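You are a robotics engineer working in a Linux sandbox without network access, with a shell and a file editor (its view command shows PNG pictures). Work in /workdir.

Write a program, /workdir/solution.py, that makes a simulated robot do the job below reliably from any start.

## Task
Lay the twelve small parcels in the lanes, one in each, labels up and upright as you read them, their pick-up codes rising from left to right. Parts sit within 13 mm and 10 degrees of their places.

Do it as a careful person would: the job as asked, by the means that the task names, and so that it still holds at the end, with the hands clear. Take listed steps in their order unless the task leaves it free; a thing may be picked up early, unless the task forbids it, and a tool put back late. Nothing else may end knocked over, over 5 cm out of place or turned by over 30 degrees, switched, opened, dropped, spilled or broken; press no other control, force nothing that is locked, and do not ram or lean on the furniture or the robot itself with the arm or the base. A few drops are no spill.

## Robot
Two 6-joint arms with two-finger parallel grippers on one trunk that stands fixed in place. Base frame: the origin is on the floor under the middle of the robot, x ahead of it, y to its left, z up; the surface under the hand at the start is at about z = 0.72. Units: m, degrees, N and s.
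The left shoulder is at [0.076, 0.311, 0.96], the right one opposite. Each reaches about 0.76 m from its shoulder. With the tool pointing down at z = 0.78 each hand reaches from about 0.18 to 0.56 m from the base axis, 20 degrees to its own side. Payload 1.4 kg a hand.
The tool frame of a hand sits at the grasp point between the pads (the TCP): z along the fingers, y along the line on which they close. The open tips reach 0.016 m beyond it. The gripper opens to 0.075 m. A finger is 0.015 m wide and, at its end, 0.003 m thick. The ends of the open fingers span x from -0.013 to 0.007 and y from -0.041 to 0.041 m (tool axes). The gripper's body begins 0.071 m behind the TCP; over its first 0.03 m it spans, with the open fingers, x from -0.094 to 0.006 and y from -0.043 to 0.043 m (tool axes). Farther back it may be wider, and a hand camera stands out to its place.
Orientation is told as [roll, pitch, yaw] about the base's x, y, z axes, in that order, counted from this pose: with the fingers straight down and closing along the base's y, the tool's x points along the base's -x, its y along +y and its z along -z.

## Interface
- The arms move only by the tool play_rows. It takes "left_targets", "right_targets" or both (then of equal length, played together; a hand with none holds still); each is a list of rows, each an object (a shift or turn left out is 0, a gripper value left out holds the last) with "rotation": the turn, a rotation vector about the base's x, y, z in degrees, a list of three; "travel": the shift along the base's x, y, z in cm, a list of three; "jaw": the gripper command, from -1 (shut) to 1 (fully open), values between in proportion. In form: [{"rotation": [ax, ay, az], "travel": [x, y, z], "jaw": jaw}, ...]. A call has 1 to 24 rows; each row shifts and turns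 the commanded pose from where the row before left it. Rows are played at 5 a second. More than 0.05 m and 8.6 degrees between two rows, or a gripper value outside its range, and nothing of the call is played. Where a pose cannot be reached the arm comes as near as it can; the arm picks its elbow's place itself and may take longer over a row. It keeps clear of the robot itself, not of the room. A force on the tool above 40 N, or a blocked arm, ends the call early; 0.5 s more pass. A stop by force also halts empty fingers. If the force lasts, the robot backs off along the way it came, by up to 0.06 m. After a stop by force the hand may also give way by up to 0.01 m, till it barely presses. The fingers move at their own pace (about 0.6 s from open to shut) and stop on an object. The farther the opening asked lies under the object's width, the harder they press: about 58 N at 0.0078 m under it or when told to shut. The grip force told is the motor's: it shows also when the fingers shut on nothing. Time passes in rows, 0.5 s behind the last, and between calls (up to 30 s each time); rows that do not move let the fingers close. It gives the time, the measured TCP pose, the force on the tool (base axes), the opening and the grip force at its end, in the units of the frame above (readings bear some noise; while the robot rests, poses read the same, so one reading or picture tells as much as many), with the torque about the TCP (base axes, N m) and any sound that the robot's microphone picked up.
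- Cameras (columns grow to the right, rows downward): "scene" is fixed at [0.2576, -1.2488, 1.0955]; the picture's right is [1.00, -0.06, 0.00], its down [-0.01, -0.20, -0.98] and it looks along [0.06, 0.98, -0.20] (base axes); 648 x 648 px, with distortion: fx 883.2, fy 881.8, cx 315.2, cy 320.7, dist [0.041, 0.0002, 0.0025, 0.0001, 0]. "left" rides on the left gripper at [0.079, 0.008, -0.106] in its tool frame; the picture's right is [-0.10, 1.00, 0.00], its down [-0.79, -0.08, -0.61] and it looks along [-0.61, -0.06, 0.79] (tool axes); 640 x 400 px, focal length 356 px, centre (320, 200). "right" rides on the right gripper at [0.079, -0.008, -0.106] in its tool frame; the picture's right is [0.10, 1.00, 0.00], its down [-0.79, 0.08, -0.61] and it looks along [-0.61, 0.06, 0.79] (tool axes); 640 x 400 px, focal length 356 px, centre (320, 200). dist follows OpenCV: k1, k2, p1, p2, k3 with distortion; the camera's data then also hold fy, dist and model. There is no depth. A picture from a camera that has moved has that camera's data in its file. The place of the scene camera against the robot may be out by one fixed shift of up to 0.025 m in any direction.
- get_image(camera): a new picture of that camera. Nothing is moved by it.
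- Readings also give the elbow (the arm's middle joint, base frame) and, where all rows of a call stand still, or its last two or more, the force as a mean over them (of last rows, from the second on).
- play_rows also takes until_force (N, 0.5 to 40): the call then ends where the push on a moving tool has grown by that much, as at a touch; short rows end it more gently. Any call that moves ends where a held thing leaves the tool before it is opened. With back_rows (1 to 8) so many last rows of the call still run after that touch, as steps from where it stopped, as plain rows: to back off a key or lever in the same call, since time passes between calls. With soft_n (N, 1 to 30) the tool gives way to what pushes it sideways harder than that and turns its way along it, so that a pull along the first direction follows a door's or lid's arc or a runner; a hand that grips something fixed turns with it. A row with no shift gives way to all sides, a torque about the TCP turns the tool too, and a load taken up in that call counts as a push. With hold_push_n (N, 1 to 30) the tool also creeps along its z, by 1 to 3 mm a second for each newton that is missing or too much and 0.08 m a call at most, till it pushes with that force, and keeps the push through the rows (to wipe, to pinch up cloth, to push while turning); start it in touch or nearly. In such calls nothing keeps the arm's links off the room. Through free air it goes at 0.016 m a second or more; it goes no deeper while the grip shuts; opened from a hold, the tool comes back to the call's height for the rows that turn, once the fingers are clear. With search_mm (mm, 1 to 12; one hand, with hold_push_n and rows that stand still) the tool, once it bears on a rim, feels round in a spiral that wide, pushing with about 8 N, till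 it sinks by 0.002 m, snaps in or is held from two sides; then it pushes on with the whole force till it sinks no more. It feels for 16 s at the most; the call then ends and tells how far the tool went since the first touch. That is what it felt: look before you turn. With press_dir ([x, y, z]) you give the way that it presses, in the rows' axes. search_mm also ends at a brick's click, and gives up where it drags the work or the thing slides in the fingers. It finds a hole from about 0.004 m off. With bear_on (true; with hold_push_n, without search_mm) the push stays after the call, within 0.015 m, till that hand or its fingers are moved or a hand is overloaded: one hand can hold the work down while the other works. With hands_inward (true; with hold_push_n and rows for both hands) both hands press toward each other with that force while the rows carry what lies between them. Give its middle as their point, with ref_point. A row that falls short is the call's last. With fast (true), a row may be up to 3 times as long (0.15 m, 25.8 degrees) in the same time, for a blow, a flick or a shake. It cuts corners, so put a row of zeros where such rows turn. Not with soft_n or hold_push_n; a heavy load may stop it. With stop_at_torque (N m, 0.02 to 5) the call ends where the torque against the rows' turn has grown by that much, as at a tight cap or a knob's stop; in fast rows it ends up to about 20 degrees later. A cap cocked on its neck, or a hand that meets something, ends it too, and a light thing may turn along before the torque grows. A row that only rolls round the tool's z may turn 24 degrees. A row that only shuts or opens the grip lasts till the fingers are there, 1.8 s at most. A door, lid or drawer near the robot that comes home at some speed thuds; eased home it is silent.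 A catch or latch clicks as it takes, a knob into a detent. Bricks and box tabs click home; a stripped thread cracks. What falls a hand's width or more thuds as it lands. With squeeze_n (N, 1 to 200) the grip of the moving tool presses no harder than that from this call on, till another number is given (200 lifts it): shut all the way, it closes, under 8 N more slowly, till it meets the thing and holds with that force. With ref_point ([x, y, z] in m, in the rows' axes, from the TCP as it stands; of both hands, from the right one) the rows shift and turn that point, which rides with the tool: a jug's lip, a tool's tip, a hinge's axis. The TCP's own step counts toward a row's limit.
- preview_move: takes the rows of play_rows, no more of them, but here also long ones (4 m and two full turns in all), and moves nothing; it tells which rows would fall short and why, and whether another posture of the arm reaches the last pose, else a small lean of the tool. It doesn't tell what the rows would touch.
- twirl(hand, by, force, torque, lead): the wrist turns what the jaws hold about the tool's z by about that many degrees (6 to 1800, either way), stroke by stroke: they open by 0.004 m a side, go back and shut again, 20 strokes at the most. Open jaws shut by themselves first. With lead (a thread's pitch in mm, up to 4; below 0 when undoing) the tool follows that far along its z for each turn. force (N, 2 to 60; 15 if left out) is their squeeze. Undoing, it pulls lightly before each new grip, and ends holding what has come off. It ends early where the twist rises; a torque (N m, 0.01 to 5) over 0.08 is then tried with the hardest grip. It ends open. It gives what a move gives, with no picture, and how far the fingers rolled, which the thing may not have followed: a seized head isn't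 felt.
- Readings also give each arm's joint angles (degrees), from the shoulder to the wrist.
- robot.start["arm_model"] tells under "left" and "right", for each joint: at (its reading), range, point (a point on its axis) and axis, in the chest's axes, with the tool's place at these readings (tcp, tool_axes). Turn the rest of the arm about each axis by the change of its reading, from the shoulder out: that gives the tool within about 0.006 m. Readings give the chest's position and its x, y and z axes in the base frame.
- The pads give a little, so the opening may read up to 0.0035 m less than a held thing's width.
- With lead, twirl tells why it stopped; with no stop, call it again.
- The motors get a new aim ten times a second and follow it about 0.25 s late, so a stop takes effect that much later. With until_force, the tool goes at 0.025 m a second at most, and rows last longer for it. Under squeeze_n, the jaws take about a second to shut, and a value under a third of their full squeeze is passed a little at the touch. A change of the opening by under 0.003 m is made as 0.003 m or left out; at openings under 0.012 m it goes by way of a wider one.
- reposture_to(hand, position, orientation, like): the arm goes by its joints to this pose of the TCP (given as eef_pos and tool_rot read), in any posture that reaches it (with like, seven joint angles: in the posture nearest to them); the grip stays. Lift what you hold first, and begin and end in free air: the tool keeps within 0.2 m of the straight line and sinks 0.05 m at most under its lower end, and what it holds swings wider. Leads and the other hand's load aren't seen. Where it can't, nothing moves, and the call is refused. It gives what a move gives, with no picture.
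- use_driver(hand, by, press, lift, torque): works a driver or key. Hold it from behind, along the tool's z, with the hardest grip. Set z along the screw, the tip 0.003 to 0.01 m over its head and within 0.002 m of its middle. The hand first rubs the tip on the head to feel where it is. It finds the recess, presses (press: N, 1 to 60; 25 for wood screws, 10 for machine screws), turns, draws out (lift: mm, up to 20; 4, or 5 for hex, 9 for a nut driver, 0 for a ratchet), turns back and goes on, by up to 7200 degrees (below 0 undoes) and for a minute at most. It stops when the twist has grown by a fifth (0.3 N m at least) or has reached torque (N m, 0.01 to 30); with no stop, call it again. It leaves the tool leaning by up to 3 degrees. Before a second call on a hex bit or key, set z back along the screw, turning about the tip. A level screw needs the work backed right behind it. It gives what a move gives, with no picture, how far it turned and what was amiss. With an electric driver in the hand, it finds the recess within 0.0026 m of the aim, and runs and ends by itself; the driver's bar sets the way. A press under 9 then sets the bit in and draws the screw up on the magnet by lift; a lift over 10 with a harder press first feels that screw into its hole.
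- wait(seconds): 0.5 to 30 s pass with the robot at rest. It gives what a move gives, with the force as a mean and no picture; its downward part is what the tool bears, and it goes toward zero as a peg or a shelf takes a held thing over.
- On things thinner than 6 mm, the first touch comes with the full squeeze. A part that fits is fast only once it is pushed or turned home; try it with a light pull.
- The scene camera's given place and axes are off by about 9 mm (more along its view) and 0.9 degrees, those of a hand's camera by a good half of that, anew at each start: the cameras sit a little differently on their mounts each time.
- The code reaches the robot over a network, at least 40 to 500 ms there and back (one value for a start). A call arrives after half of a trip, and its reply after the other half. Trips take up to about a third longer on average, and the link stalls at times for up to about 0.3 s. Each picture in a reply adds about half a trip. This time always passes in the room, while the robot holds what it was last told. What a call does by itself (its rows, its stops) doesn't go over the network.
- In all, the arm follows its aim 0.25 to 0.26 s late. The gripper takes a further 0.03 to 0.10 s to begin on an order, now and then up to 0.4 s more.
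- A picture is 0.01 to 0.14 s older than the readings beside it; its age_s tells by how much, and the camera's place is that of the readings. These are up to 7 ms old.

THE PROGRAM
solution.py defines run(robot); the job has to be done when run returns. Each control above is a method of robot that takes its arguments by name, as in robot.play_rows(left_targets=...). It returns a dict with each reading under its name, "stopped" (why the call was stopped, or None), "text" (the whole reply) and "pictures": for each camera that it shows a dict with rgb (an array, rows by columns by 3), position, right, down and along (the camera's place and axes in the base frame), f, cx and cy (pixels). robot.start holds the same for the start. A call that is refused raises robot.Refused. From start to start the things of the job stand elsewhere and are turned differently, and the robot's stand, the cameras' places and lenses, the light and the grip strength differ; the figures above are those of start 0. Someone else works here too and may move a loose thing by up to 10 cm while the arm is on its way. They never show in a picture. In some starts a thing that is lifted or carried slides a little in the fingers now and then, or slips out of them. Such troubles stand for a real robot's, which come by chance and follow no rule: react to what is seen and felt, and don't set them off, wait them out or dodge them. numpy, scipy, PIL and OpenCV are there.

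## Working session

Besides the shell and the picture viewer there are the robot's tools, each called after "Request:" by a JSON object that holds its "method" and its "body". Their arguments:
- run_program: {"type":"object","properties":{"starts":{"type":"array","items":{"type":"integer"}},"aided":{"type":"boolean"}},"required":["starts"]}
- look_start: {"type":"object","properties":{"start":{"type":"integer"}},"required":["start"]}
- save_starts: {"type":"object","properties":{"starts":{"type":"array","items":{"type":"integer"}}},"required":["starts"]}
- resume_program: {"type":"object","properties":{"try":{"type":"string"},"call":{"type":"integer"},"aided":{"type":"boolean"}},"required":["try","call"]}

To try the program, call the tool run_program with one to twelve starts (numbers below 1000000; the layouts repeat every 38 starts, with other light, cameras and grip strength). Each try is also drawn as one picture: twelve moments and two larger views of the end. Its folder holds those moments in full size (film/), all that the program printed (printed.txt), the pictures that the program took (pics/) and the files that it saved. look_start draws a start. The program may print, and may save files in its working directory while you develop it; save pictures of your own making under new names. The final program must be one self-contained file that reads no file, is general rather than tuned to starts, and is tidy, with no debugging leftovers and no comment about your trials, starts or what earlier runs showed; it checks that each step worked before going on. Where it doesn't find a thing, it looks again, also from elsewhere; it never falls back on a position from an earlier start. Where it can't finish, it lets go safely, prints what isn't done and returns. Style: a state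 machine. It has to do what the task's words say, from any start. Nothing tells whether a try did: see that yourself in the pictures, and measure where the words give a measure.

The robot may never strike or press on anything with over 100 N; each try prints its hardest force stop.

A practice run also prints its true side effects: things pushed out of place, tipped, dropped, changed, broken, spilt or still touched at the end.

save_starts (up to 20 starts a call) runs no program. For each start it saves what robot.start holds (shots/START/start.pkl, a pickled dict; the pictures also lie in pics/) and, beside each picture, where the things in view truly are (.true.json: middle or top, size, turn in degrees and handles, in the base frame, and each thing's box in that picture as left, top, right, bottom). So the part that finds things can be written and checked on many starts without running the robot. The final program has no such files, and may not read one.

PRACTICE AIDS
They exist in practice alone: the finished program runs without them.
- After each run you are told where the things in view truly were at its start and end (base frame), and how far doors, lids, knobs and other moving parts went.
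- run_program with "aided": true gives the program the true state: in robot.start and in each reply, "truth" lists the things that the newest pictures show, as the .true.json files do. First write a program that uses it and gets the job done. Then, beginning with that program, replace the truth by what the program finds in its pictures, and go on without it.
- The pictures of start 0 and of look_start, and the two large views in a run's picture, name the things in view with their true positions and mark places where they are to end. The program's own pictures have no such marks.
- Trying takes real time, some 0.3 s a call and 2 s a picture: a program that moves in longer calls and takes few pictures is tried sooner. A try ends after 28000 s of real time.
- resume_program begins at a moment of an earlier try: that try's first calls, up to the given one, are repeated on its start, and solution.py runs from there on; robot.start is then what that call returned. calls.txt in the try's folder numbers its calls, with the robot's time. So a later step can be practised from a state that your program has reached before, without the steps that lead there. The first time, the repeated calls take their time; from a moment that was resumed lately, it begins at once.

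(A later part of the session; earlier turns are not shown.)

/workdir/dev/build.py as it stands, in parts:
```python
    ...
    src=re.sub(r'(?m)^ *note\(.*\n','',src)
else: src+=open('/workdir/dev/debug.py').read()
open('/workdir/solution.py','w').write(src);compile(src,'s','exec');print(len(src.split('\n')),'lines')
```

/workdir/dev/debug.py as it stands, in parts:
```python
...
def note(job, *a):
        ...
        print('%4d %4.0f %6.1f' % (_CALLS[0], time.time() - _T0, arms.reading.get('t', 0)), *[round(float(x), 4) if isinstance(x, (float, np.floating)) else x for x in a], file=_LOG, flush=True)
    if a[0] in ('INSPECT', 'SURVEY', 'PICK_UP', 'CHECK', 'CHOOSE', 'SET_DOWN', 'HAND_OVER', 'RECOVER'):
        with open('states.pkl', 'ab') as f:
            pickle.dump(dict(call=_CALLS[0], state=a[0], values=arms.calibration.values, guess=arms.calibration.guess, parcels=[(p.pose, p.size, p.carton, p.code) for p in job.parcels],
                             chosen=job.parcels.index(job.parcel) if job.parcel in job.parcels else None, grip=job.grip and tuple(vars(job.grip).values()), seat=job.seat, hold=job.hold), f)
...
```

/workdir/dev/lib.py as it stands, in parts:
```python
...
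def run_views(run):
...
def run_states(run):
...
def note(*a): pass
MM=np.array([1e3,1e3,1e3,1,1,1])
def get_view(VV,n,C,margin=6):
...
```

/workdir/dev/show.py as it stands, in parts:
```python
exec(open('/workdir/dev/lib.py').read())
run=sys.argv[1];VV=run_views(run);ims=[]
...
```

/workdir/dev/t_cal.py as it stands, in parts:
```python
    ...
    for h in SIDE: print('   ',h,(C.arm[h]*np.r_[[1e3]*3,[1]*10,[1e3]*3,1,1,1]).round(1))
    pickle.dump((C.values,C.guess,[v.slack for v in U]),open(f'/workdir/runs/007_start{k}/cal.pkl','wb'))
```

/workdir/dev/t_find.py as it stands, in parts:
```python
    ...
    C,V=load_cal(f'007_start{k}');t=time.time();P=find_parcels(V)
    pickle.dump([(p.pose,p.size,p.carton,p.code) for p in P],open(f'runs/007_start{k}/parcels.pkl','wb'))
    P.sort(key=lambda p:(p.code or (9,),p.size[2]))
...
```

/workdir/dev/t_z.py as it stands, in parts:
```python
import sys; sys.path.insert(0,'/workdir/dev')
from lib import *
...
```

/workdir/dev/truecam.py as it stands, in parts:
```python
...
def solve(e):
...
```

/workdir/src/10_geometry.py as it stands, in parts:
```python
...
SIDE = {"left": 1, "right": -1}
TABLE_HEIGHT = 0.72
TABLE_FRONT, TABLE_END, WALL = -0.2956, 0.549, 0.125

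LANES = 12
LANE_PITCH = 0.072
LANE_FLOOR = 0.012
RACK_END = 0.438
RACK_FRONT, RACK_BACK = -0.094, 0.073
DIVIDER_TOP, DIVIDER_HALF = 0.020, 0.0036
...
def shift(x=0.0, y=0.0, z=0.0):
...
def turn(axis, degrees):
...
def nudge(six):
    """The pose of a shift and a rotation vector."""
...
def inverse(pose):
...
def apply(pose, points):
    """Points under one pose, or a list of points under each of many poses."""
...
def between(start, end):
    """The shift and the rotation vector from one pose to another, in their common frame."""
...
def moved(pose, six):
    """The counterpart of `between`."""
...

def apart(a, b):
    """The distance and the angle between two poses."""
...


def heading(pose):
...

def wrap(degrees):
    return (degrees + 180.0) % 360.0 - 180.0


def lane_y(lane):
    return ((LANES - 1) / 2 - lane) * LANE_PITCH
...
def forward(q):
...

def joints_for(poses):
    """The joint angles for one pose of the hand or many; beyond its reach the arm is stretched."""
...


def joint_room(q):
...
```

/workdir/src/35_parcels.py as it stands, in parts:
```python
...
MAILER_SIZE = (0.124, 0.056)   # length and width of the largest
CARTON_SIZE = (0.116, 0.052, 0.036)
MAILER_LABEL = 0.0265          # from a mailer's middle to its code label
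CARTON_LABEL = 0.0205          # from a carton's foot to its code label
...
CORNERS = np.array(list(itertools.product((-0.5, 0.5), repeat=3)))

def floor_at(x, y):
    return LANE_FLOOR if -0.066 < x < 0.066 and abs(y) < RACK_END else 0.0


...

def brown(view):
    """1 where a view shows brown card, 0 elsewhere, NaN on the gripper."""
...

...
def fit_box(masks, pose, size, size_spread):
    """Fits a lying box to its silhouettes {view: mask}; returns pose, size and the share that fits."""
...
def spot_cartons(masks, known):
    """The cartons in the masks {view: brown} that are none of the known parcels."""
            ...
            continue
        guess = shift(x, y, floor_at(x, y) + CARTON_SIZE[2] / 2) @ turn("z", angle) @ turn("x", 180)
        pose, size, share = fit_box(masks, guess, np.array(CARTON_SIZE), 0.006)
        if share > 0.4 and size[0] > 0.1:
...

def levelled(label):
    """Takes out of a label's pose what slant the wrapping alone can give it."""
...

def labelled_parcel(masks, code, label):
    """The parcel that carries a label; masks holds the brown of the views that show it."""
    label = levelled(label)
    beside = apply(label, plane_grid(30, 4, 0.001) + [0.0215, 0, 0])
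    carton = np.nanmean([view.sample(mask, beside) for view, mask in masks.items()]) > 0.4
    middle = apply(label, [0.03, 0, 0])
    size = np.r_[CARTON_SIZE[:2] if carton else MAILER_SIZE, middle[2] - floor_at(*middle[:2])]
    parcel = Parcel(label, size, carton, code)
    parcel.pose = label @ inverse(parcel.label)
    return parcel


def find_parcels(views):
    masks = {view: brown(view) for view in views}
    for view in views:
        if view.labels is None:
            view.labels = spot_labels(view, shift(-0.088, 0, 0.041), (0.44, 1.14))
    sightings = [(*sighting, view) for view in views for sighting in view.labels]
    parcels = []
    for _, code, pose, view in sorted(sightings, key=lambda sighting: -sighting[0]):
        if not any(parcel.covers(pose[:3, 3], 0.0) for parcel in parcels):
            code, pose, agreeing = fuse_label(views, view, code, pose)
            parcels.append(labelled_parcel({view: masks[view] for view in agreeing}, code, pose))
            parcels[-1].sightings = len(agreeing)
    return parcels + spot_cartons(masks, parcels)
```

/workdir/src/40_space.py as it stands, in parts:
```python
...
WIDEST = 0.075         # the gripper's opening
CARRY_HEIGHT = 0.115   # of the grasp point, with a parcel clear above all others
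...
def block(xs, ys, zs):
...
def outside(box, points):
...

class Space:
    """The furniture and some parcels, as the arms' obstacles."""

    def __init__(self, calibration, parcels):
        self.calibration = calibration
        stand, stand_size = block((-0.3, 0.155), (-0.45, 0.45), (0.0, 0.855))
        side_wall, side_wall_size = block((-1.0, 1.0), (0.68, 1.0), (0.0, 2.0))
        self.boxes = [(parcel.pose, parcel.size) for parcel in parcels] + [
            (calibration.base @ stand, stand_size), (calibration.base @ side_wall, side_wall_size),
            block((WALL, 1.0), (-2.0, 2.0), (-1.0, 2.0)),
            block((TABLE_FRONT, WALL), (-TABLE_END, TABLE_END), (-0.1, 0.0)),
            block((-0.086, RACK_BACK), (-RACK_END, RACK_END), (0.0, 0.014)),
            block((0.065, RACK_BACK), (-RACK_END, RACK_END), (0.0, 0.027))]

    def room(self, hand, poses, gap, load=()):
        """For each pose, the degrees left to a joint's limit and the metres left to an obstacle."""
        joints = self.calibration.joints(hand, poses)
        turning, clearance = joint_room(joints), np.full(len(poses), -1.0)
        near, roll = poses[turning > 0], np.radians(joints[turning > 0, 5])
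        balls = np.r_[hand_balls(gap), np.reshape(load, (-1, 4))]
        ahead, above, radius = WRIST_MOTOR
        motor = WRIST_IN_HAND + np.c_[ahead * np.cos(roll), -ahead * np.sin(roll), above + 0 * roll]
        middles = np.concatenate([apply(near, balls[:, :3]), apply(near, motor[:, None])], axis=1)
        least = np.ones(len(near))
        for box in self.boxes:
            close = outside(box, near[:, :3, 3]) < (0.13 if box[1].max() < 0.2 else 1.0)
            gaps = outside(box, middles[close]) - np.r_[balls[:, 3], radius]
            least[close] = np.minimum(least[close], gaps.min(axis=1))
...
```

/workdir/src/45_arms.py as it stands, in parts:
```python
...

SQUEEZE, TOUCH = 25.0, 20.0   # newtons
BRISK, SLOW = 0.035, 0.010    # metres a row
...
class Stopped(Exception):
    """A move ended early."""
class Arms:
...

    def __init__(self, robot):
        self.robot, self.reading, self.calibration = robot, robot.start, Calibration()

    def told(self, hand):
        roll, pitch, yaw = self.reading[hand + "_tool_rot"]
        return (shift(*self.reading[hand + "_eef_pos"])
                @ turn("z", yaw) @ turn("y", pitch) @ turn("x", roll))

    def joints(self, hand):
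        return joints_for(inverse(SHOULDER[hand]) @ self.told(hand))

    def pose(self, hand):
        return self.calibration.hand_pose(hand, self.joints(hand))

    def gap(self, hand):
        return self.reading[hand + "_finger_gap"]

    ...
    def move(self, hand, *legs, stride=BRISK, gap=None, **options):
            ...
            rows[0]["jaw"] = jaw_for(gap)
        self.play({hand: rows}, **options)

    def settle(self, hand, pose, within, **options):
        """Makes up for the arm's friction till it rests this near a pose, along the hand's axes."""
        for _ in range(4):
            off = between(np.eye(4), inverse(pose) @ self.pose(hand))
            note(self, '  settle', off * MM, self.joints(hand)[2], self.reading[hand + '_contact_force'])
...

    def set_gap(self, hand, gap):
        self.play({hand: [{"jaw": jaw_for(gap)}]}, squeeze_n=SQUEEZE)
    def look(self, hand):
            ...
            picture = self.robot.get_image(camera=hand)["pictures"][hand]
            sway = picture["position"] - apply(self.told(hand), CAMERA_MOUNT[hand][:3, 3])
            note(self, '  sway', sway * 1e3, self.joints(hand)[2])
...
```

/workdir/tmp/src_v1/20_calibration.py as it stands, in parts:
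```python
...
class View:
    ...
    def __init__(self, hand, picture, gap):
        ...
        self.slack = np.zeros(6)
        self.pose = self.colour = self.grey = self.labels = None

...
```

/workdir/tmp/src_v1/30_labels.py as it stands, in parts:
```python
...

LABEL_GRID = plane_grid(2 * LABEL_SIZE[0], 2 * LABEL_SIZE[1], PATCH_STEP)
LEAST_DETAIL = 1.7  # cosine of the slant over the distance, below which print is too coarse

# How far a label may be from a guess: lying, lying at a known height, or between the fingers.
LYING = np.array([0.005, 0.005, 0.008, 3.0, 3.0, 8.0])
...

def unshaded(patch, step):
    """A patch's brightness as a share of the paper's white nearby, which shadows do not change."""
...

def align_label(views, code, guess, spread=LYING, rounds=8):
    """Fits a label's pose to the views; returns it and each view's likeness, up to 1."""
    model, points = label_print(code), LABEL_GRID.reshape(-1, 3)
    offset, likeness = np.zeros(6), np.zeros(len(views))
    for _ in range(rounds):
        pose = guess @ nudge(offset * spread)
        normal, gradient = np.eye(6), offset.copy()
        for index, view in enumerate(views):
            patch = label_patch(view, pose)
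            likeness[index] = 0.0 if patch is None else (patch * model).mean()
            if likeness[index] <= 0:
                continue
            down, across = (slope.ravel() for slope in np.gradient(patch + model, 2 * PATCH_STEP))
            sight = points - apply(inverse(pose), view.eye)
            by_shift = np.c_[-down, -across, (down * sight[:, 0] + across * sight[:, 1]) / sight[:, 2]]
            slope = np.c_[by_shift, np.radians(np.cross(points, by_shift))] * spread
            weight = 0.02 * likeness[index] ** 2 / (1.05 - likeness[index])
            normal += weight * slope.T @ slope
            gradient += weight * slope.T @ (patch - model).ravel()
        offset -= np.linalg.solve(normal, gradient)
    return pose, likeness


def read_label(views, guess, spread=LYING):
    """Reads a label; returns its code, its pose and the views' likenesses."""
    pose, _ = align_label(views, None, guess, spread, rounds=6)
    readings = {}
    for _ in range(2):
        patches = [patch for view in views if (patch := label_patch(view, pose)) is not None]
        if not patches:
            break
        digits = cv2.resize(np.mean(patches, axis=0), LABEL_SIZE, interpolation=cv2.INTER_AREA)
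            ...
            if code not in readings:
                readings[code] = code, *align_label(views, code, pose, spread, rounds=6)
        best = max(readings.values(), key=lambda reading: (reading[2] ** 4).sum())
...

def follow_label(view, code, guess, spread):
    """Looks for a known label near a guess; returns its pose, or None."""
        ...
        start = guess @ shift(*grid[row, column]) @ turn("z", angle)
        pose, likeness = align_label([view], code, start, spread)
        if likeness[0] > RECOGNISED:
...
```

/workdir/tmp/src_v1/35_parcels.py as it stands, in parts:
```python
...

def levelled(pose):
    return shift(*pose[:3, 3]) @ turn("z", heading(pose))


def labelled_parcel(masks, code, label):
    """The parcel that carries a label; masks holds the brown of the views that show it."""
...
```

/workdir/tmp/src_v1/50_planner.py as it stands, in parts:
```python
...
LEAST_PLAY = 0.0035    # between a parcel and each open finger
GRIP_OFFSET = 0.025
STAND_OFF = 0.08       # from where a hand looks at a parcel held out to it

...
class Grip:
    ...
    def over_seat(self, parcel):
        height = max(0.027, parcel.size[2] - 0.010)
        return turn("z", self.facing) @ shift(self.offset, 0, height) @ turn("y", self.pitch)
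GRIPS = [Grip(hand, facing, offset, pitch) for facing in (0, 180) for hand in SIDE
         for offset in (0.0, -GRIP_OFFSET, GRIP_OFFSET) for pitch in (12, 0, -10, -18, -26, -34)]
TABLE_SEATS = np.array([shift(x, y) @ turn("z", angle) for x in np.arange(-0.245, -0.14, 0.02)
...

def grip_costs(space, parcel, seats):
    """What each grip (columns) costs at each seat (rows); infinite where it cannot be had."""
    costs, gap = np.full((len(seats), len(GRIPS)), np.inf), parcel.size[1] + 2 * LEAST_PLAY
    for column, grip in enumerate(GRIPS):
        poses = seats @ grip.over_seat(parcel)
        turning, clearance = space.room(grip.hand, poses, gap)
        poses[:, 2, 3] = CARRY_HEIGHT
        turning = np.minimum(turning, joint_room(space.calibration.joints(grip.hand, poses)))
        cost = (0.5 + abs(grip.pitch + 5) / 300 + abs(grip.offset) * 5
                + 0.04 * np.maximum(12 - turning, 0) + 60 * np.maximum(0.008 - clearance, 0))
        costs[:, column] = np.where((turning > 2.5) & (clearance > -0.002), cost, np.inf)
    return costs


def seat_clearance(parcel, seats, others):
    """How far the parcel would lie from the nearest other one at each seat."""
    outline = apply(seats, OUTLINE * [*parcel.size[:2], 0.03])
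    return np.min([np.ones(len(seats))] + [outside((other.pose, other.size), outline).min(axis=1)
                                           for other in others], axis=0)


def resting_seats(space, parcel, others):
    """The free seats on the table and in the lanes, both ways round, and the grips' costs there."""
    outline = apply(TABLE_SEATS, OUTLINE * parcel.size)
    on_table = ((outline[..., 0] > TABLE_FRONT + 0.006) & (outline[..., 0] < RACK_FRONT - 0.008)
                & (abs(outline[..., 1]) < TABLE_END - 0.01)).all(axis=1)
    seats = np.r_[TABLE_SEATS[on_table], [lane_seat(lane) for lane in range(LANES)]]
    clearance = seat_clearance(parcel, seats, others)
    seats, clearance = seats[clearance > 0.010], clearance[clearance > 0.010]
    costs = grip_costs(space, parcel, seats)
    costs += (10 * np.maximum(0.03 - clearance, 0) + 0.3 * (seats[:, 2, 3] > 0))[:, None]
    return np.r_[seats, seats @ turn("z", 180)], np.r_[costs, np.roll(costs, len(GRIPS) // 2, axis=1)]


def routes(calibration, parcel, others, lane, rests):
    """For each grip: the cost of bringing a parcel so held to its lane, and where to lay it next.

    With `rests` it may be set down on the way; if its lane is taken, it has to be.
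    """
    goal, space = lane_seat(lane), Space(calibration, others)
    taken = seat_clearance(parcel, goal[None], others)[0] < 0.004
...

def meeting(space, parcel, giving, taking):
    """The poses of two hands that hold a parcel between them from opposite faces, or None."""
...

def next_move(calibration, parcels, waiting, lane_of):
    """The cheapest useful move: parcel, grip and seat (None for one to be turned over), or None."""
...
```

```bash
cd /workdir && cp -r src tmp/src_v2 && python - <<'E'
import re
p='src/30_labels.py';s=open(p).read()
old=s[s.index('def align_label'):s.index('def read_label')]
new='''def align_label(views, code, guess, spread=LYING, rounds=8):
    """Fits a label's pose to the views; returns it and each view's likeness, up to 1.

    The unknowns, each as a share of its spread, are the pose's offset from the guess
    and a small shift for each view, since no camera's pose is known exactly.
    """
    model, points = label_print(code), LABEL_GRID.reshape(-1, 3)
    offset, likeness = np.zeros(6 + 2 * len(views)), np.zeros(len(views))
    for _ in range(rounds):
        pose = guess @ nudge(offset[:6] * spread)
        normal, gradient = np.eye(len(offset)), offset.copy()
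        for index, view in enumerate(views):
            own = np.r_[:6, 6 + 2 * index, 7 + 2 * index]
            patch = label_patch(view, pose @ shift(*offset[own[6:]] * VIEW_PLAY))
            likeness[index] = 0.0 if patch is None else (patch * model).mean()
            if likeness[index] <= 0:
                continue
            down, across = (slope.ravel() for slope in np.gradient(patch + model, 2 * PATCH_STEP))
            sight = points - apply(inverse(pose), view.eye)
            deeper = (down * sight[:, 0] + across * sight[:, 1]) / sight[:, 2]
            by_shift = np.c_[-down, -across, deeper]
            by_pose = np.c_[by_shift, np.radians(np.cross(points, by_shift))]
            slope = np.c_[by_pose * spread, by_shift[:, :2] * VIEW_PLAY]
            weight = 0.02 * likeness[index] ** 2 / (1.05 - likeness[index])
            normal[np.ix_(own, own)] += weight * slope.T @ slope
            gradient[own] += weight * slope.T @ (patch - model).ravel()
        offset -= np.linalg.solve(normal, gradient)
    return pose, likeness


'''
s=s.replace(old,new)
s=s.replace('''LABEL_GRID = plane_grid(2 * LABEL_SIZE[0], 2 * LABEL_SIZE[1], PATCH_STEP)
''','''PRINT_SCALE = 0.988  # of a real label against its drawing
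LABEL_GRID = plane_grid(2 * LABEL_SIZE[0], 2 * LABEL_SIZE[1], PRINT_SCALE * PATCH_STEP)
VIEW_PLAY = 0.0010
''')
open(p,'w').write(s)
E
cat > dev/t_sur.py <<'E'
import sys; sys.path.insert(0,'/workdir/dev')
from lib import *
H={(7,0,1,2):34,(7,0,2,1):36,(7,0,3,5):29,(7,0,5,3):42,(7,1,0,2):30,(7,1,2,0):36,(7,1,4,6):30,(7,2,0,8):42,(7,2,8,0):38,(7,3,0,4):28,(7,3,4,0):34,(7,4,1,5):38}
for a in sys.argv[1:]:
    run,k=a.split(':');VV=run_views(run);SS=run_states(run)
    i=[i for i,s in enumerate(SS) if s['state']=='SURVEY'][int(k)];s,nx=SS[i],SS[i+1]
    C=Calibration(*nx['guess'][:2]);C.adopt(nx['values'])
    ns=[n for n in VV if s['call']<n<=nx['call']];ns=[n for n in ns if not(n+2 in VV and VV[n+2][0]==VV[n][0] and np.linalg.norm(np.subtract(VV[n+2][1]['position'],VV[n][1]['position']))<.005)]
    V=[get_view(VV,n,C) for n in ns];t=time.time();P=sorted(find_parcels(V),key=lambda p:p.code or (9,))
    print(a,len(V),len(P),'t%.0f'%(time.time()-t),' '.join('%.1f'%(p.size[2]*1e3-H[p.code]) for p in P if p.code in H))
    print('      ',' '.join('(%.1f %.1f)'%(p.pose[0,3]*1e3,(p.pose[1,3]-lane_y(sorted(H).index(p.code)))*1e3) for p in P if p.code in H and abs(p.pose[0,3])<.02))
E
python dev/t_sur.py 010_start9:0 010_start9:1 010_start9:2 & python dev/t_sur.py 010_start7:0 010_start7:1 010_start28:1; wait
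```

```text
010_start7:0 30 12 t37 -2.1 -1.9 -4.3 -1.4 -1.0 -0.1 -1.5 -0.4 -1.1 0.6
       (0.7 -502.6) (-0.5 360.1) (-0.8 286.8)
010_start7:1 30 12 t45 -2.0 -0.9 -1.3 -1.4 0.7 -1.2 -0.5 -1.3 -2.5 -0.8 -2.2 -0.8
       (-0.8 -0.2) (-0.3 1.3) (1.5 -2.6) (-0.1 -1.9) (1.5 -1.0) (0.6 -1.1) (-0.4 -2.2) (-0.0 -0.1) (-3.9 1.1) (0.3 -1.4) (-1.1 -0.7) (-0.4 1.1)
010_start28:1 28 12 t36 -1.7 -2.3 -4.3 -0.6 -1.0 -2.7 -1.9 -1.7 -2.1 -0.2 -0.9 -0.1
       (1.8 -503.2) (1.7 -1.1) (0.5 361.0) (-1.1 286.8) (0.0 287.0)
010_start9:0 28 12 t36 -2.7 -2.1 -1.5 -1.9 -0.6 0.4 -1.4 0.2 -1.5 0.6
       (1.7 -503.0) (-0.1 361.4) (-0.9 287.6)
010_start9:1 28 12 t40 -1.1 -0.4 -0.9 -1.6 0.2 -1.3 -1.9 -1.6 -2.8 -0.2 -2.0 -1.6
       (0.7 0.2) (0.7 0.7) (1.8 -2.5) (1.2 -3.3) (1.2 -0.2) (-0.9 -1.5) (-3.5 -1.5) (-0.8 0.7) (-0.1 -2.6) (-0.7 -0.6) (0.8 -1.7) (2.8 -0.0)
010_start9:2 30 12 t42 -1.0 -0.7 -0.6 -1.0 0.7 -1.2 -0.5 -1.1 -1.9 0.2 -1.6 -1.2
       (0.8 -0.6) (1.0 1.1) (2.1 -1.6) (0.5 -2.8) (1.1 0.0) (-1.0 -1.6) (-5.5 -3.0) (-1.2 0.1) (-0.7 -2.6) (-0.8 -0.4) (-0.4 -0.5) (2.4 0.0)
```

```bash
cd /workdir && python - <<'E'
import re
def sub(path, old, new):
    s=open(path).read(); assert s.count(old)==1,(path,old,s.count(old)); open(path,'w').write(s.replace(old,new))
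def cut(path, start, end, new):
    s=open(path).read(); a=s.index(start); b=s.index(end,a) if end else len(s); open(path,'w').write(s[:a]+new+s[b:])

sub('src/10_geometry.py','''def apart(a, b):''','''def relative(start, end):
    """The shift and the rotation vector from one pose to another, along the first one's axes."""
    return between(np.eye(4), inverse(start) @ end)


def apart(a, b):''')
sub('src/10_geometry.py','''def wrap(degrees):
    return (degrees + 180.0) % 360.0 - 180.0


''','''def levelled(pose):
    return shift(*pose[:3, 3]) @ turn("z", heading(pose))


''')
sub('src/10_geometry.py','-0.2956, 0.549, 0.125','-0.2956, 0.549, 0.128')
open('dev/lib.py','a').write('def wrap(d): return (d+180.)%360.-180.\n')
sub('src/20_calibration.py','self.pose = self.colour = self.grey = self.labels = None','self.pose = self.colour = self.grey = None')

p='src/30_labels.py'
cut(p,'# How far a label may be','def unshaded','''# How far a label may be from a guess, lying or between the fingers.
LYING = np.array([0.005, 0.005, 0.008, 4.0, 4.0, 8.0])
HELD = np.array([0.008, 0.001, 0.005, 1.0, 8.0, 1.5])


''')
sub(p,'def follow_label(view, code, guess, spread):','def follow_label(view, code, guess):')
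sub(p,'align_label([view], code, start, spread)','align_label([view], code, start)')
sub(p,'def read_label(views, guess, spread=LYING):','def read_label(views, guess):')
sub(p,'align_label(views, None, guess, spread, rounds=6)','align_label(views, None, guess, rounds=6)')
sub(p,'align_label(views, code, pose, spread, rounds=6)','align_label(views, code, pose, rounds=6)')

p='src/35_parcels.py'
cut(p,'def floor_at','def brown','''def floor_under(pose):
    """The height of what a level parcel at this pose rests on."""
    if abs(pose[0, 3]) > RACK_BACK or abs(pose[1, 3]) > RACK_END:
        return 0.0
    lanes = np.floor(apply(pose, CORNERS * [0.10, 0.04, 0])[:, 1] / LANE_PITCH)
    return DIVIDER_TOP if np.ptp(lanes) else LANE_FLOOR


@dataclass(eq=False)
class Parcel:
    pose: np.ndarray
    size: np.ndarray
    carton: bool
    code: tuple = None
    slant: float = 0.0   # of the label on a bulging mailer
    sightings: int = 0

    @property
    def face_up(self):
        return self.pose[2, 2] > 0

    @property
    def flat(self):
        """Whether it lies level on the table or on a lane's floor."""
        return abs(self.pose[2, 2]) > 0.9999 and self.seat[2, 3] < LANE_FLOOR + 0.001

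    @property
    def label(self):
        """The label's pose on the parcel."""
        back = self.size[0] / 2 - CARTON_LABEL if self.carton else MAILER_LABEL
        return shift(-back, 0, self.size[2] / 2) @ turn("y", self.slant)

    @property
    def seat(self):
        return self.pose @ turn("x", 0 if self.face_up else 180) @ shift(z=-self.size[2] / 2)

    @property
    def mark(self):
        """The point to look at: the label, or the middle of the back."""
        return (self.pose @ self.label if self.face_up else self.seat @ shift(z=self.size[2]))[:3, 3]

    def covers(self, points, margin):
        local = abs(apply(inverse(self.pose), points))
        return (local[..., :2] < self.size[:2] / 2 + margin).all(axis=-1)

    def locate(self, label, trust):
        """Takes its pose from its label's.

        If that fits with lying level on its floor, it does, and what is left over
        refines its height and its label's slant.
        """
        self.pose = label @ inverse(self.label)
        floor, level = floor_under(self.pose), levelled(label)
        roll, pitch = relative(level, label)[3:5]
        rise = label[2, 3] - floor - self.size[2]
        if abs(roll) < 4.5 and abs(pitch - self.slant) < 5.5 and abs(rise) < 0.007:
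            self.size[2] += trust * rise
            self.slant += trust * (pitch - self.slant)
            level[2, 3] = floor + self.size[2]
            self.pose = level @ turn("y", self.slant) @ inverse(self.label)


''')
sub(p,'''        guess = shift(x, y, floor_at(x, y) + CARTON_SIZE[2] / 2) @ turn("z", angle) @ turn("x", 180)
''','''        seat = shift(x, y) @ turn("z", angle)
        guess = shift(z=floor_under(seat) + CARTON_SIZE[2] / 2) @ seat @ turn("x", 180)
''')
cut(p,'def levelled',None,'''def labelled_parcel(masks, code, label):
    """A new parcel for a label; masks holds the brown of the views that show it."""
    beside = apply(label, plane_grid(30, 4, 0.001) + [0.0215, 0, 0])
    carton = np.nanmean([view.sample(mask, beside) for view, mask in masks.items()]) > 0.4
    height = np.clip(label[2, 3] - floor_under(label @ shift(x=MAILER_LABEL)), *HEIGHTS)
    slant = 0.0 if carton else np.clip(relative(levelled(label), label)[4], -4, 4)
    return Parcel(label, np.r_[CARTON_SIZE[:2] if carton else MAILER_SIZE, height], carton, code, slant)


def labels_at(views, height):
    """The labels at about this height over the table: (likeness, code, pose, view) each."""
    return [(*label, view) for view in views
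            for label in spot_labels(view, shift(-0.088, 0, height), (0.44, 1.14))]


def find_parcels(views, labels, known):
    """The parcels that the views show; those of known codes {code: parcel} are brought up to date."""
    masks, found = {view: brown(view) for view in views}, {}
    for _, code, pose, view in sorted(labels, key=lambda label: -label[0]):
        if any(np.linalg.norm(parcel.mark - pose[:3, 3]) < 0.028 for parcel in found.values()):
            continue
        code, pose, agreeing = fuse_label(views, view, code, pose)
        if code is not None and code not in found:
            found[code] = known.get(code) or labelled_parcel(
                {view: masks[view] for view in agreeing}, code, pose)
            found[code].locate(pose, trust=0.2)
            found[code].sightings = len(agreeing)
    parcels = list(found.values())
    return (parcels + spot_cartons(masks, parcels))[:LANES]
''')
sub(p,'''MAILER_LABEL = 0.0265''','''HEIGHTS = (0.024, 0.046)       # of the flattest and the thickest parcel
MAILER_LABEL = 0.0265''')

p='src/40_space.py'
cut(p,'class Space:','    def room','''class Space:
    """The arms' obstacles: the furniture and some parcels; and the grasps (hand, pose) that failed."""

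    def __init__(self, calibration, parcels, failures=()):
        self.calibration, self.parcels, self.failures = calibration, parcels, failures
        stand, stand_size = block((-0.3, 0.170), (-0.46, 0.46), (0.0, 0.870))
        side_wall, side_wall_size = block((-1.0, 1.0), (0.68, 1.0), (0.0, 2.0))
        self.boxes = [(parcel.pose, parcel.size) for parcel in parcels] + [
            (calibration.base @ stand, stand_size), (calibration.base @ side_wall, side_wall_size),
            block((WALL, 1.0), (-2.0, 2.0), (-1.0, 2.0)),
            block((TABLE_FRONT, WALL), (-TABLE_END, TABLE_END), (-0.1, 0.0)),
            block((-0.082, RACK_BACK), (-RACK_END, RACK_END), (0.0, DIVIDER_TOP)),
            block((0.065, RACK_BACK), (-RACK_END, RACK_END), (0.0, 0.027))]

    def without(self, *parcels):
        return Space(self.calibration, [parcel for parcel in self.parcels if parcel not in parcels],
                     self.failures)

    def setbacks(self, hand, poses):
        """For each pose, how often a grasp much like it has failed."""
        count = np.zeros(len(poses))
        for failed in (pose for own, pose in self.failures if own == hand):
            off = inverse(failed) @ poses
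            count += (np.linalg.norm(off[:, :3, 3], axis=1) < 0.012) & (np.trace(off, 0, 1, 2) > 3.95)
        return count

''')
open(p,'a').write('''
    def vantage(self, hand, near, target, gap):
        """A pose a little before or behind the one given that has a point well within the picture."""
        forth = (levelled(near) @ X_AXIS.tolist().__add__([0]))[:3]
        return forth
''')
cut(p,'    def vantage',None,'''    def vantage(self, hand, near, target, gap):
        """A pose a little before or behind the one given that has a point well within the picture."""
        ahead = levelled(near)[:3, 0]
        poses = np.array([shift(*ahead * step) @ near
                          for step in sorted(np.arange(-0.06, 0.061, 0.01), key=abs)])
        sights = [apply(inverse(pose @ self.calibration.mount(hand)), target) for pose in poses]
        in_view = np.array([-0.32 < down / along < 0.12 for _, down, along in sights])
        turning, clearance = self.room(hand, poses, gap)
        return poses[np.argmax(in_view & (turning > 2) & (clearance > 0.004))]
''')

p='src/45_arms.py'
cut(p,'    def __init__(self, robot):','    def joints','''    def __init__(self, robot):
        self.robot, self.reading, self.calibration = robot, robot.start, Calibration()
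        self.bias = {hand: np.zeros(3) for hand in SIDE}
        self.bias = {hand: self.drift(hand, robot.start["pictures"][hand]) for hand in SIDE}

    def told(self, hand):
        """The hand's pose as read, in the base frame."""
        roll, pitch, yaw = self.reading[hand + "_tool_rot"]
        return (shift(*self.reading[hand + "_eef_pos"] + self.bias[hand])
                @ turn("z", yaw) @ turn("y", pitch) @ turn("x", roll))

    def drift(self, hand, picture):
        """How far a picture's camera is from where the last reading has it."""
        return picture["position"] - apply(self.told(hand), CAMERA_MOUNT[hand][:3, 3])

''')
sub(p,'''        self.play({hand: rows}, **options)

''','''        self.play({hand: rows}, **options)
        if apart(self.pose(hand), legs[-1][-1])[0] > 0.03:
            raise Stopped(f"the {hand} hand fell short")

''')
sub(p,'off = between(np.eye(4), inverse(pose) @ self.pose(hand))','off = relative(pose, self.pose(hand))')
cut(p,'            sway = picture','                break','''            note(self, '  sway', self.drift(hand, picture) * 1e3, self.joints(hand)[2])
            if np.linalg.norm(self.drift(hand, picture)) < 0.0013:
''')

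p='src/50_planner.py'
sub(p,'height = max(0.027, parcel.size[2] - 0.010)','height = max(LEAST_GRASP, parcel.size[2] - 0.009)')
sub(p,'GRIP_OFFSET = 0.025\n','LEAST_GRASP = 0.030    # height over the seat that keeps the fingertips above the dividers\nGRIP_OFFSET = 0.025\n')
sub(p,'for pitch in (12, 0, -10, -18, -26, -34)]','for pitch in (22, 12, 0, -10, -18, -26, -34)]')
cut(p,'def grip_costs','def meeting','''def grip_costs(space, parcel, seats):
    """What each grip (columns) costs at each seat (rows); infinite where it cannot be had."""
    costs, gap = np.full((len(seats), len(GRIPS)), np.inf), parcel.size[1] + 2 * LEAST_PLAY
    for column, grip in enumerate(GRIPS):
        poses = seats @ grip.over_seat(parcel)
        turning, clearance = space.room(grip.hand, poses, gap)
        setbacks = space.setbacks(grip.hand, poses)
        poses[:, 2, 3] = np.maximum(poses[:, 2, 3], CARRY_HEIGHT)
        turning = np.minimum(turning, joint_room(space.calibration.joints(grip.hand, poses)))
        cost = (0.5 + abs(grip.pitch + 5) / 300 + 5 * abs(grip.offset) + 1.5 * setbacks
                + 0.04 * np.maximum(12 - turning, 0)
                + 50 * np.maximum(0.006 - clearance, 0) + 300 * np.maximum(-clearance, 0))
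        costs[:, column] = np.where((turning > 2.5) & (clearance > -0.004), cost, np.inf)
    return costs


def seat_clearance(parcel, seats, others):
    """How far the parcel would lie from the nearest other one at each seat."""
    outline = apply(seats, OUTLINE * [*parcel.size[:2], 0.03])
    return np.min([np.ones(len(seats))] + [outside((other.pose, other.size), outline).min(axis=1)
                                           for other in others], axis=0)


def in_lane(space, parcel, lane):
    """The other parcels that keep one out of a lane."""
    return [other for other in space.without(parcel).parcels
            if seat_clearance(parcel, lane_seat(lane)[None], [other])[0] < 0.004]


def resting_seats(space, parcel):
    """The free seats on the table and in the lanes, both ways round, and the grips' costs there."""
    outline = apply(TABLE_SEATS, OUTLINE * parcel.size)
    on_table = ((outline[..., 0] > TABLE_FRONT + 0.006) & (outline[..., 0] < RACK_FRONT - 0.008)
                & (abs(outline[..., 1]) < TABLE_END - 0.01)).all(axis=1)
    seats = np.r_[TABLE_SEATS[on_table], [lane_seat(lane) for lane in range(LANES)]]
    clearance = seat_clearance(parcel, seats, space.parcels)
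    seats, clearance = seats[clearance > 0.010], clearance[clearance > 0.010]
    costs = grip_costs(space, parcel, seats)
    costs += (10 * np.maximum(0.03 - clearance, 0) + 0.3 * (seats[:, 2, 3] > 0))[:, None]
    return np.r_[seats, seats @ turn("z", 180)], np.r_[costs, np.roll(costs, len(GRIPS) // 2, axis=1)]


def routes(space, parcel, lane, direct=True, rests=True):
    """For each grip: the cost of bringing a parcel so held to its lane, and where to lay it next.

    With `direct` that may be the lane, if it is free; with `rests` a seat on the way.
    """
    goal, blockers = lane_seat(lane), in_lane(space, parcel, lane)
    final = grip_costs(space.without(parcel, *blockers), parcel, goal[None])[0]
    costs = final + (0 if direct and not blockers else np.inf)
    nexts = np.tile(goal, (len(GRIPS), 1, 1))
    if rests:
        seats, at_rest = resting_seats(space.without(parcel), parcel)
        detour = 0.2 * sum(np.linalg.norm((seats - end)[:, :2, 3], axis=1) for end in (parcel.pose, goal))
        onward = final
        for _ in range(3):
            by_seat = at_rest + (np.minimum((at_rest + onward).min(axis=1), 20) + detour)[:, None]
            onward = np.minimum(final, by_seat.min(axis=0, initial=np.inf))
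        better = by_seat.min(axis=0, initial=np.inf) < costs
        if better.any():
            costs[better], nexts[better] = by_seat.min(axis=0)[better], seats[by_seat.argmin(axis=0)[better]]
    return costs, nexts


''')
cut(p,'def next_move',None,'''def clasp(space, parcel):
    """For a parcel lying crosswise: both shut hands' poses at its ends and a free seat, or None."""
    y, middle = parcel.pose[1, 3], parcel.pose @ shift(z=0.004)
    middle = middle @ turn("z", 90 if parcel.pose[1, 0] < 0 else -90)
    for x in (-0.005, -0.16, -0.2):
        seat = shift(x, y) @ turn("z", heading(parcel.pose))
        seat[2, 3] = floor_under(seat)
        carried = shift(*(seat - parcel.seat)[:3, 3])
        poses = {}
        for hand, side in SIDE.items():
            ends = np.array([middle @ shift(y=side * (parcel.size[0] / 2 + CLASP_PLAY))
                             @ turn("z", -side * yaw) @ turn("x", -side * 12) @ turn("y", pitch)
                             @ shift(z=-FINGERTIP[2]) for yaw in (0, 10, 20) for pitch in (-36, -41)])
            turning, clearance = np.min([space.without(parcel).room(hand, shift(z=lift) @ way @ ends, 0.0)
                                         for way in (np.eye(4), carried) for lift in (0, CLASP_LIFT)], axis=0)
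            if ((turning > 2.5) & (clearance > 0.002)).any():
                poses[hand] = ends[np.argmax((turning > 2.5) & (clearance > 0.002))]
        if len(poses) == 2 and seat_clearance(parcel, seat[None], space.without(parcel).parcels) > 0.015:
            return poses, seat
    return None


def next_move(space, parcels, waiting, lane_of):
    """The cheapest useful move: parcel, grip and seat (None for one to be turned over), or None."""
    picks = {parcel: grip_costs(space.without(parcel), parcel, parcel.seat[None])[0] for parcel in parcels}
    turnovers = [(cost, parcel, grip, None) for parcel in waiting if not parcel.face_up
                 for cost, grip in zip(picks[parcel], GRIPS) if grip.offset > 0 and cost < np.inf]
    if turnovers:
        return min(turnovers, key=lambda move: move[0])[1:]
    movable = [parcel for parcel in parcels if parcel.face_up and picks[parcel].min() < np.inf]
    ready = [parcel for parcel in waiting if parcel in movable]
    blockers = {parcel: in_lane(space, parcel, lane_of(parcel)) for parcel in ready}
    perched = [parcel for parcel in ready if not parcel.flat]
    free = [parcel for parcel in ready if not blockers[parcel]]
    in_the_way = [parcel for parcel in ready if any(parcel in own for own in blockers.values())]
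    crowding = [parcel for parcel in movable if seat_clearance(
        parcel, parcel.seat[None], [other for other in waiting if other not in movable]) < 0.015]
    for group, direct, rests in ((perched, True, True), (free, True, False), (free, True, True),
                                 (in_the_way, False, True), (crowding, False, True)):
        moves = []
        for parcel in group:
            costs, seats = routes(space, parcel, lane_of(parcel), direct, rests)
            best = np.argmin(picks[parcel] + costs)
            moves.append((picks[parcel][best] + costs[best], parcel, GRIPS[best], seats[best]))
            if rests and moves[-1][0] < 2.7:
                break
        if moves and min(move[0] for move in moves) < np.inf:
            return min(moves, key=lambda move: move[0])[1:]
    return None
''')
sub(p,'STAND_OFF = 0.08 ','CLASP_PLAY = 0.011     # between a parcel\'s ends and the hands that are to clasp it\nCLASP_LIFT = 0.05\nSTAND_OFF = 0.08 ')
E
cat > src/60_job.py <<'E'
# ----------------------------------------------------------------------------
# The job, as a state machine
# ----------------------------------------------------------------------------

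# Survey stations of the left hand, mirrored for the right one: the point looked at (x, y),
# the hand's yaw, pitch and roll, and the camera's distance.
STATIONS = [(-0.14, 0.45, -40, 12, 0, 0.28), (-0.09, 0.38, -20, 0, 0, 0.28),
            (0.06, 0.38, 0, 12, 0, 0.28), (-0.10, 0.38, 55, 0, 0, 0.30),
            (-0.18, 0.32, 40, 12, 0, 0.28), (-0.25, 0.32, 0, 12, 0, 0.31),
            (-0.15, 0.32, -20, 18, 0, 0.31), (-0.02, 0.30, 0, -25, 0, 0.28),
            (-0.10, 0.22, 0, 5, -22, 0.32), (-0.21, 0.23, 40, 18, 0, 0.31),
            (-0.23, 0.19, 0, 12, 0, 0.31), (0.04, 0.13, 0, 0, 0, 0.28),
            (0.00, 0.08, -40, 18, 0, 0.31), (-0.10, 0.08, -65, -5, 0, 0.29)]
LOW_LABELS, HIGH_LABELS = 0.041, 0.072   # on the floor, and on another parcel
PEERING_GAP = 0.013    # fingers this close hide little of a picture
PAD_GIVE = 0.001
HOVER = 0.070          # of the grasp point over a seat, with the fingertips above any parcel
FOR_GRASP = (0.0035, 0.0013, 0.0025)   # how near the hand has to be, along its axes
FOR_RELEASE = (0.0020, 0.0015, 0.0025)


class State(enum.Enum):
    ORIENT = enum.auto()
    SURVEY = enum.auto()
    CHOOSE = enum.auto()
    LIFT_OUT = enum.auto()
    INSPECT = enum.auto()
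    PICK_UP = enum.auto()
    HAND_OVER = enum.auto()
    ROUTE = enum.auto()
    SET_DOWN = enum.auto()
    CHECK = enum.auto()
    RECOVER = enum.auto()
    FINISH = enum.auto()


MOST_VISITS = {State.ORIENT: 3, State.SURVEY: 20, State.CHOOSE: 90, State.RECOVER: 20}


class Job:
    def __init__(self, robot):
        self.arms = Arms(robot)
        self.first_views = [View(hand, robot.start["pictures"][hand], self.arms.gap(hand))
                            for hand in SIDE]
        self.calibrated = False
        self.parcels = []
        self.lost = []            # parcels that the last survey did not find again
        self.blocked = []         # what was felt in the way since the last survey
        self.failures = []        # grasps and releases (hand, pose) that went wrong
        self.surveyed = False     # nothing has been touched since the last survey
        self.parcel = self.grip = self.seat = None   # the move in hand
        self.aim = None           # the grasp or release that it has come to
        self.hold = None          # the held parcel's pose in the hand
        self.visits = collections.Counter()

    def run(self):
        state = State.ORIENT
        while state is not State.FINISH and self.visits[state] < MOST_VISITS.get(state, math.inf):
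            self.visits[state] += 1
            note(self, state.name)
            try:
                state = getattr(self, state.name.lower())()
            except (Stopped, self.arms.robot.Refused) as reason:
                print(f"{state.name} ended early: {reason}")
                note(self, 'STOP', reason)
                state = State.RECOVER
        self.finish()

    # -- what is known --

    def space(self):
        space = Space(self.arms.calibration, self.parcels + self.lost + self.blocked, self.failures)
        return space if self.hold is None else space.without(self.parcel)

    def lane_of(self, parcel):
        """Its rank among the codes read so far; a middle lane while its own is unread."""
        if parcel.code is None:
            return LANES // 2
        return sum(other.code is not None and other.code < parcel.code
                   for other in self.parcels + self.lost)

    def in_place(self, parcel):
        if parcel.code is None or not parcel.face_up or not parcel.flat:
            return False
        distance, angle = apart(lane_seat(self.lane_of(parcel)), parcel.seat)
        return distance < 0.009 and angle < 6

    def setbacks(self, parcel):
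        return sum(parcel.covers(pose[:3, 3], 0.02) for _, pose in self.failures)

    def holds(self, hand):
        shut = self.arms.reading[hand + "_gripper_force"] > SQUEEZE / 4
        return shut and -0.012 < self.arms.gap(hand) - self.parcel.size[1] < 0.006

    # -- moving about --

    def way(self, hand, pose):
        """The legs by which a hand goes up, if it is low, across, and down to a pose that is low."""
        here, load = self.arms.pose(hand), ()
        if self.hold is not None and hand == self.grip.hand:
            load = np.c_[apply(self.hold, CORNERS * self.parcel.size), np.zeros(len(CORNERS))]
        over = raised(pose) if is_low(pose) else pose
        across = self.space().way(hand, raised(here), over, self.arms.gap(hand), load)
        legs = [line(here, raised(here)), across] if is_low(here) else [across[1:]]
        return legs + [line(over, pose)] if is_low(pose) else legs

    def go(self, hand, pose, gap=None):
        self.arms.move(hand, *self.way(hand, pose), gap=gap)

    def go_both(self, poses, gap):
        rows = {hand: self.arms.rows(hand, self.way(hand, pose), BRISK)
                for hand, pose in poses.items()}
        for own in rows.values():
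            own[0]["jaw"] = jaw_for(gap)
        self.arms.play(rows)

    def rest_pose(self, hand):
        return self.arms.calibration.base @ shift(0.29, 0.44 * SIDE[hand], 0.95)

    def park(self, hand):
        if apart(self.arms.pose(hand), self.rest_pose(hand))[0] > 0.03:
            self.go(hand, self.rest_pose(hand))

    def withdraw(self, hand):
        """Opens a hand that is stretched out sideways and draws it back."""
        self.arms.set_gap(hand, WIDEST)
        here = self.arms.pose(hand)
        self.arms.move(hand, line(here, here @ shift(z=STAND_OFF)), stride=2 * SLOW)

    # -- looking --

    def sweep(self, aside):
        """Takes both cameras through the survey stations; returns their pictures."""
        views, resting = [], {hand: self.rest_pose(hand) for hand in SIDE}
        self.go_both(resting, PEERING_GAP)
        for stations in zip(STATIONS, reversed(STATIONS)):
            poses = {}
            for (hand, side), (x, y, yaw, pitch, roll, distance) in zip(SIDE.items(), stations):
                target = x + aside / 2, side * y + aside, 0.035
                pose = self.space().viewpoint(hand, target, side * yaw, pitch, side * roll, distance)
                if pose is not None:
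                    poses[hand] = pose
            if poses:
                self.go_both(poses, PEERING_GAP)
                views += [self.arms.look(hand) for hand in poses]
        self.go_both(resting, PEERING_GAP)
        return views

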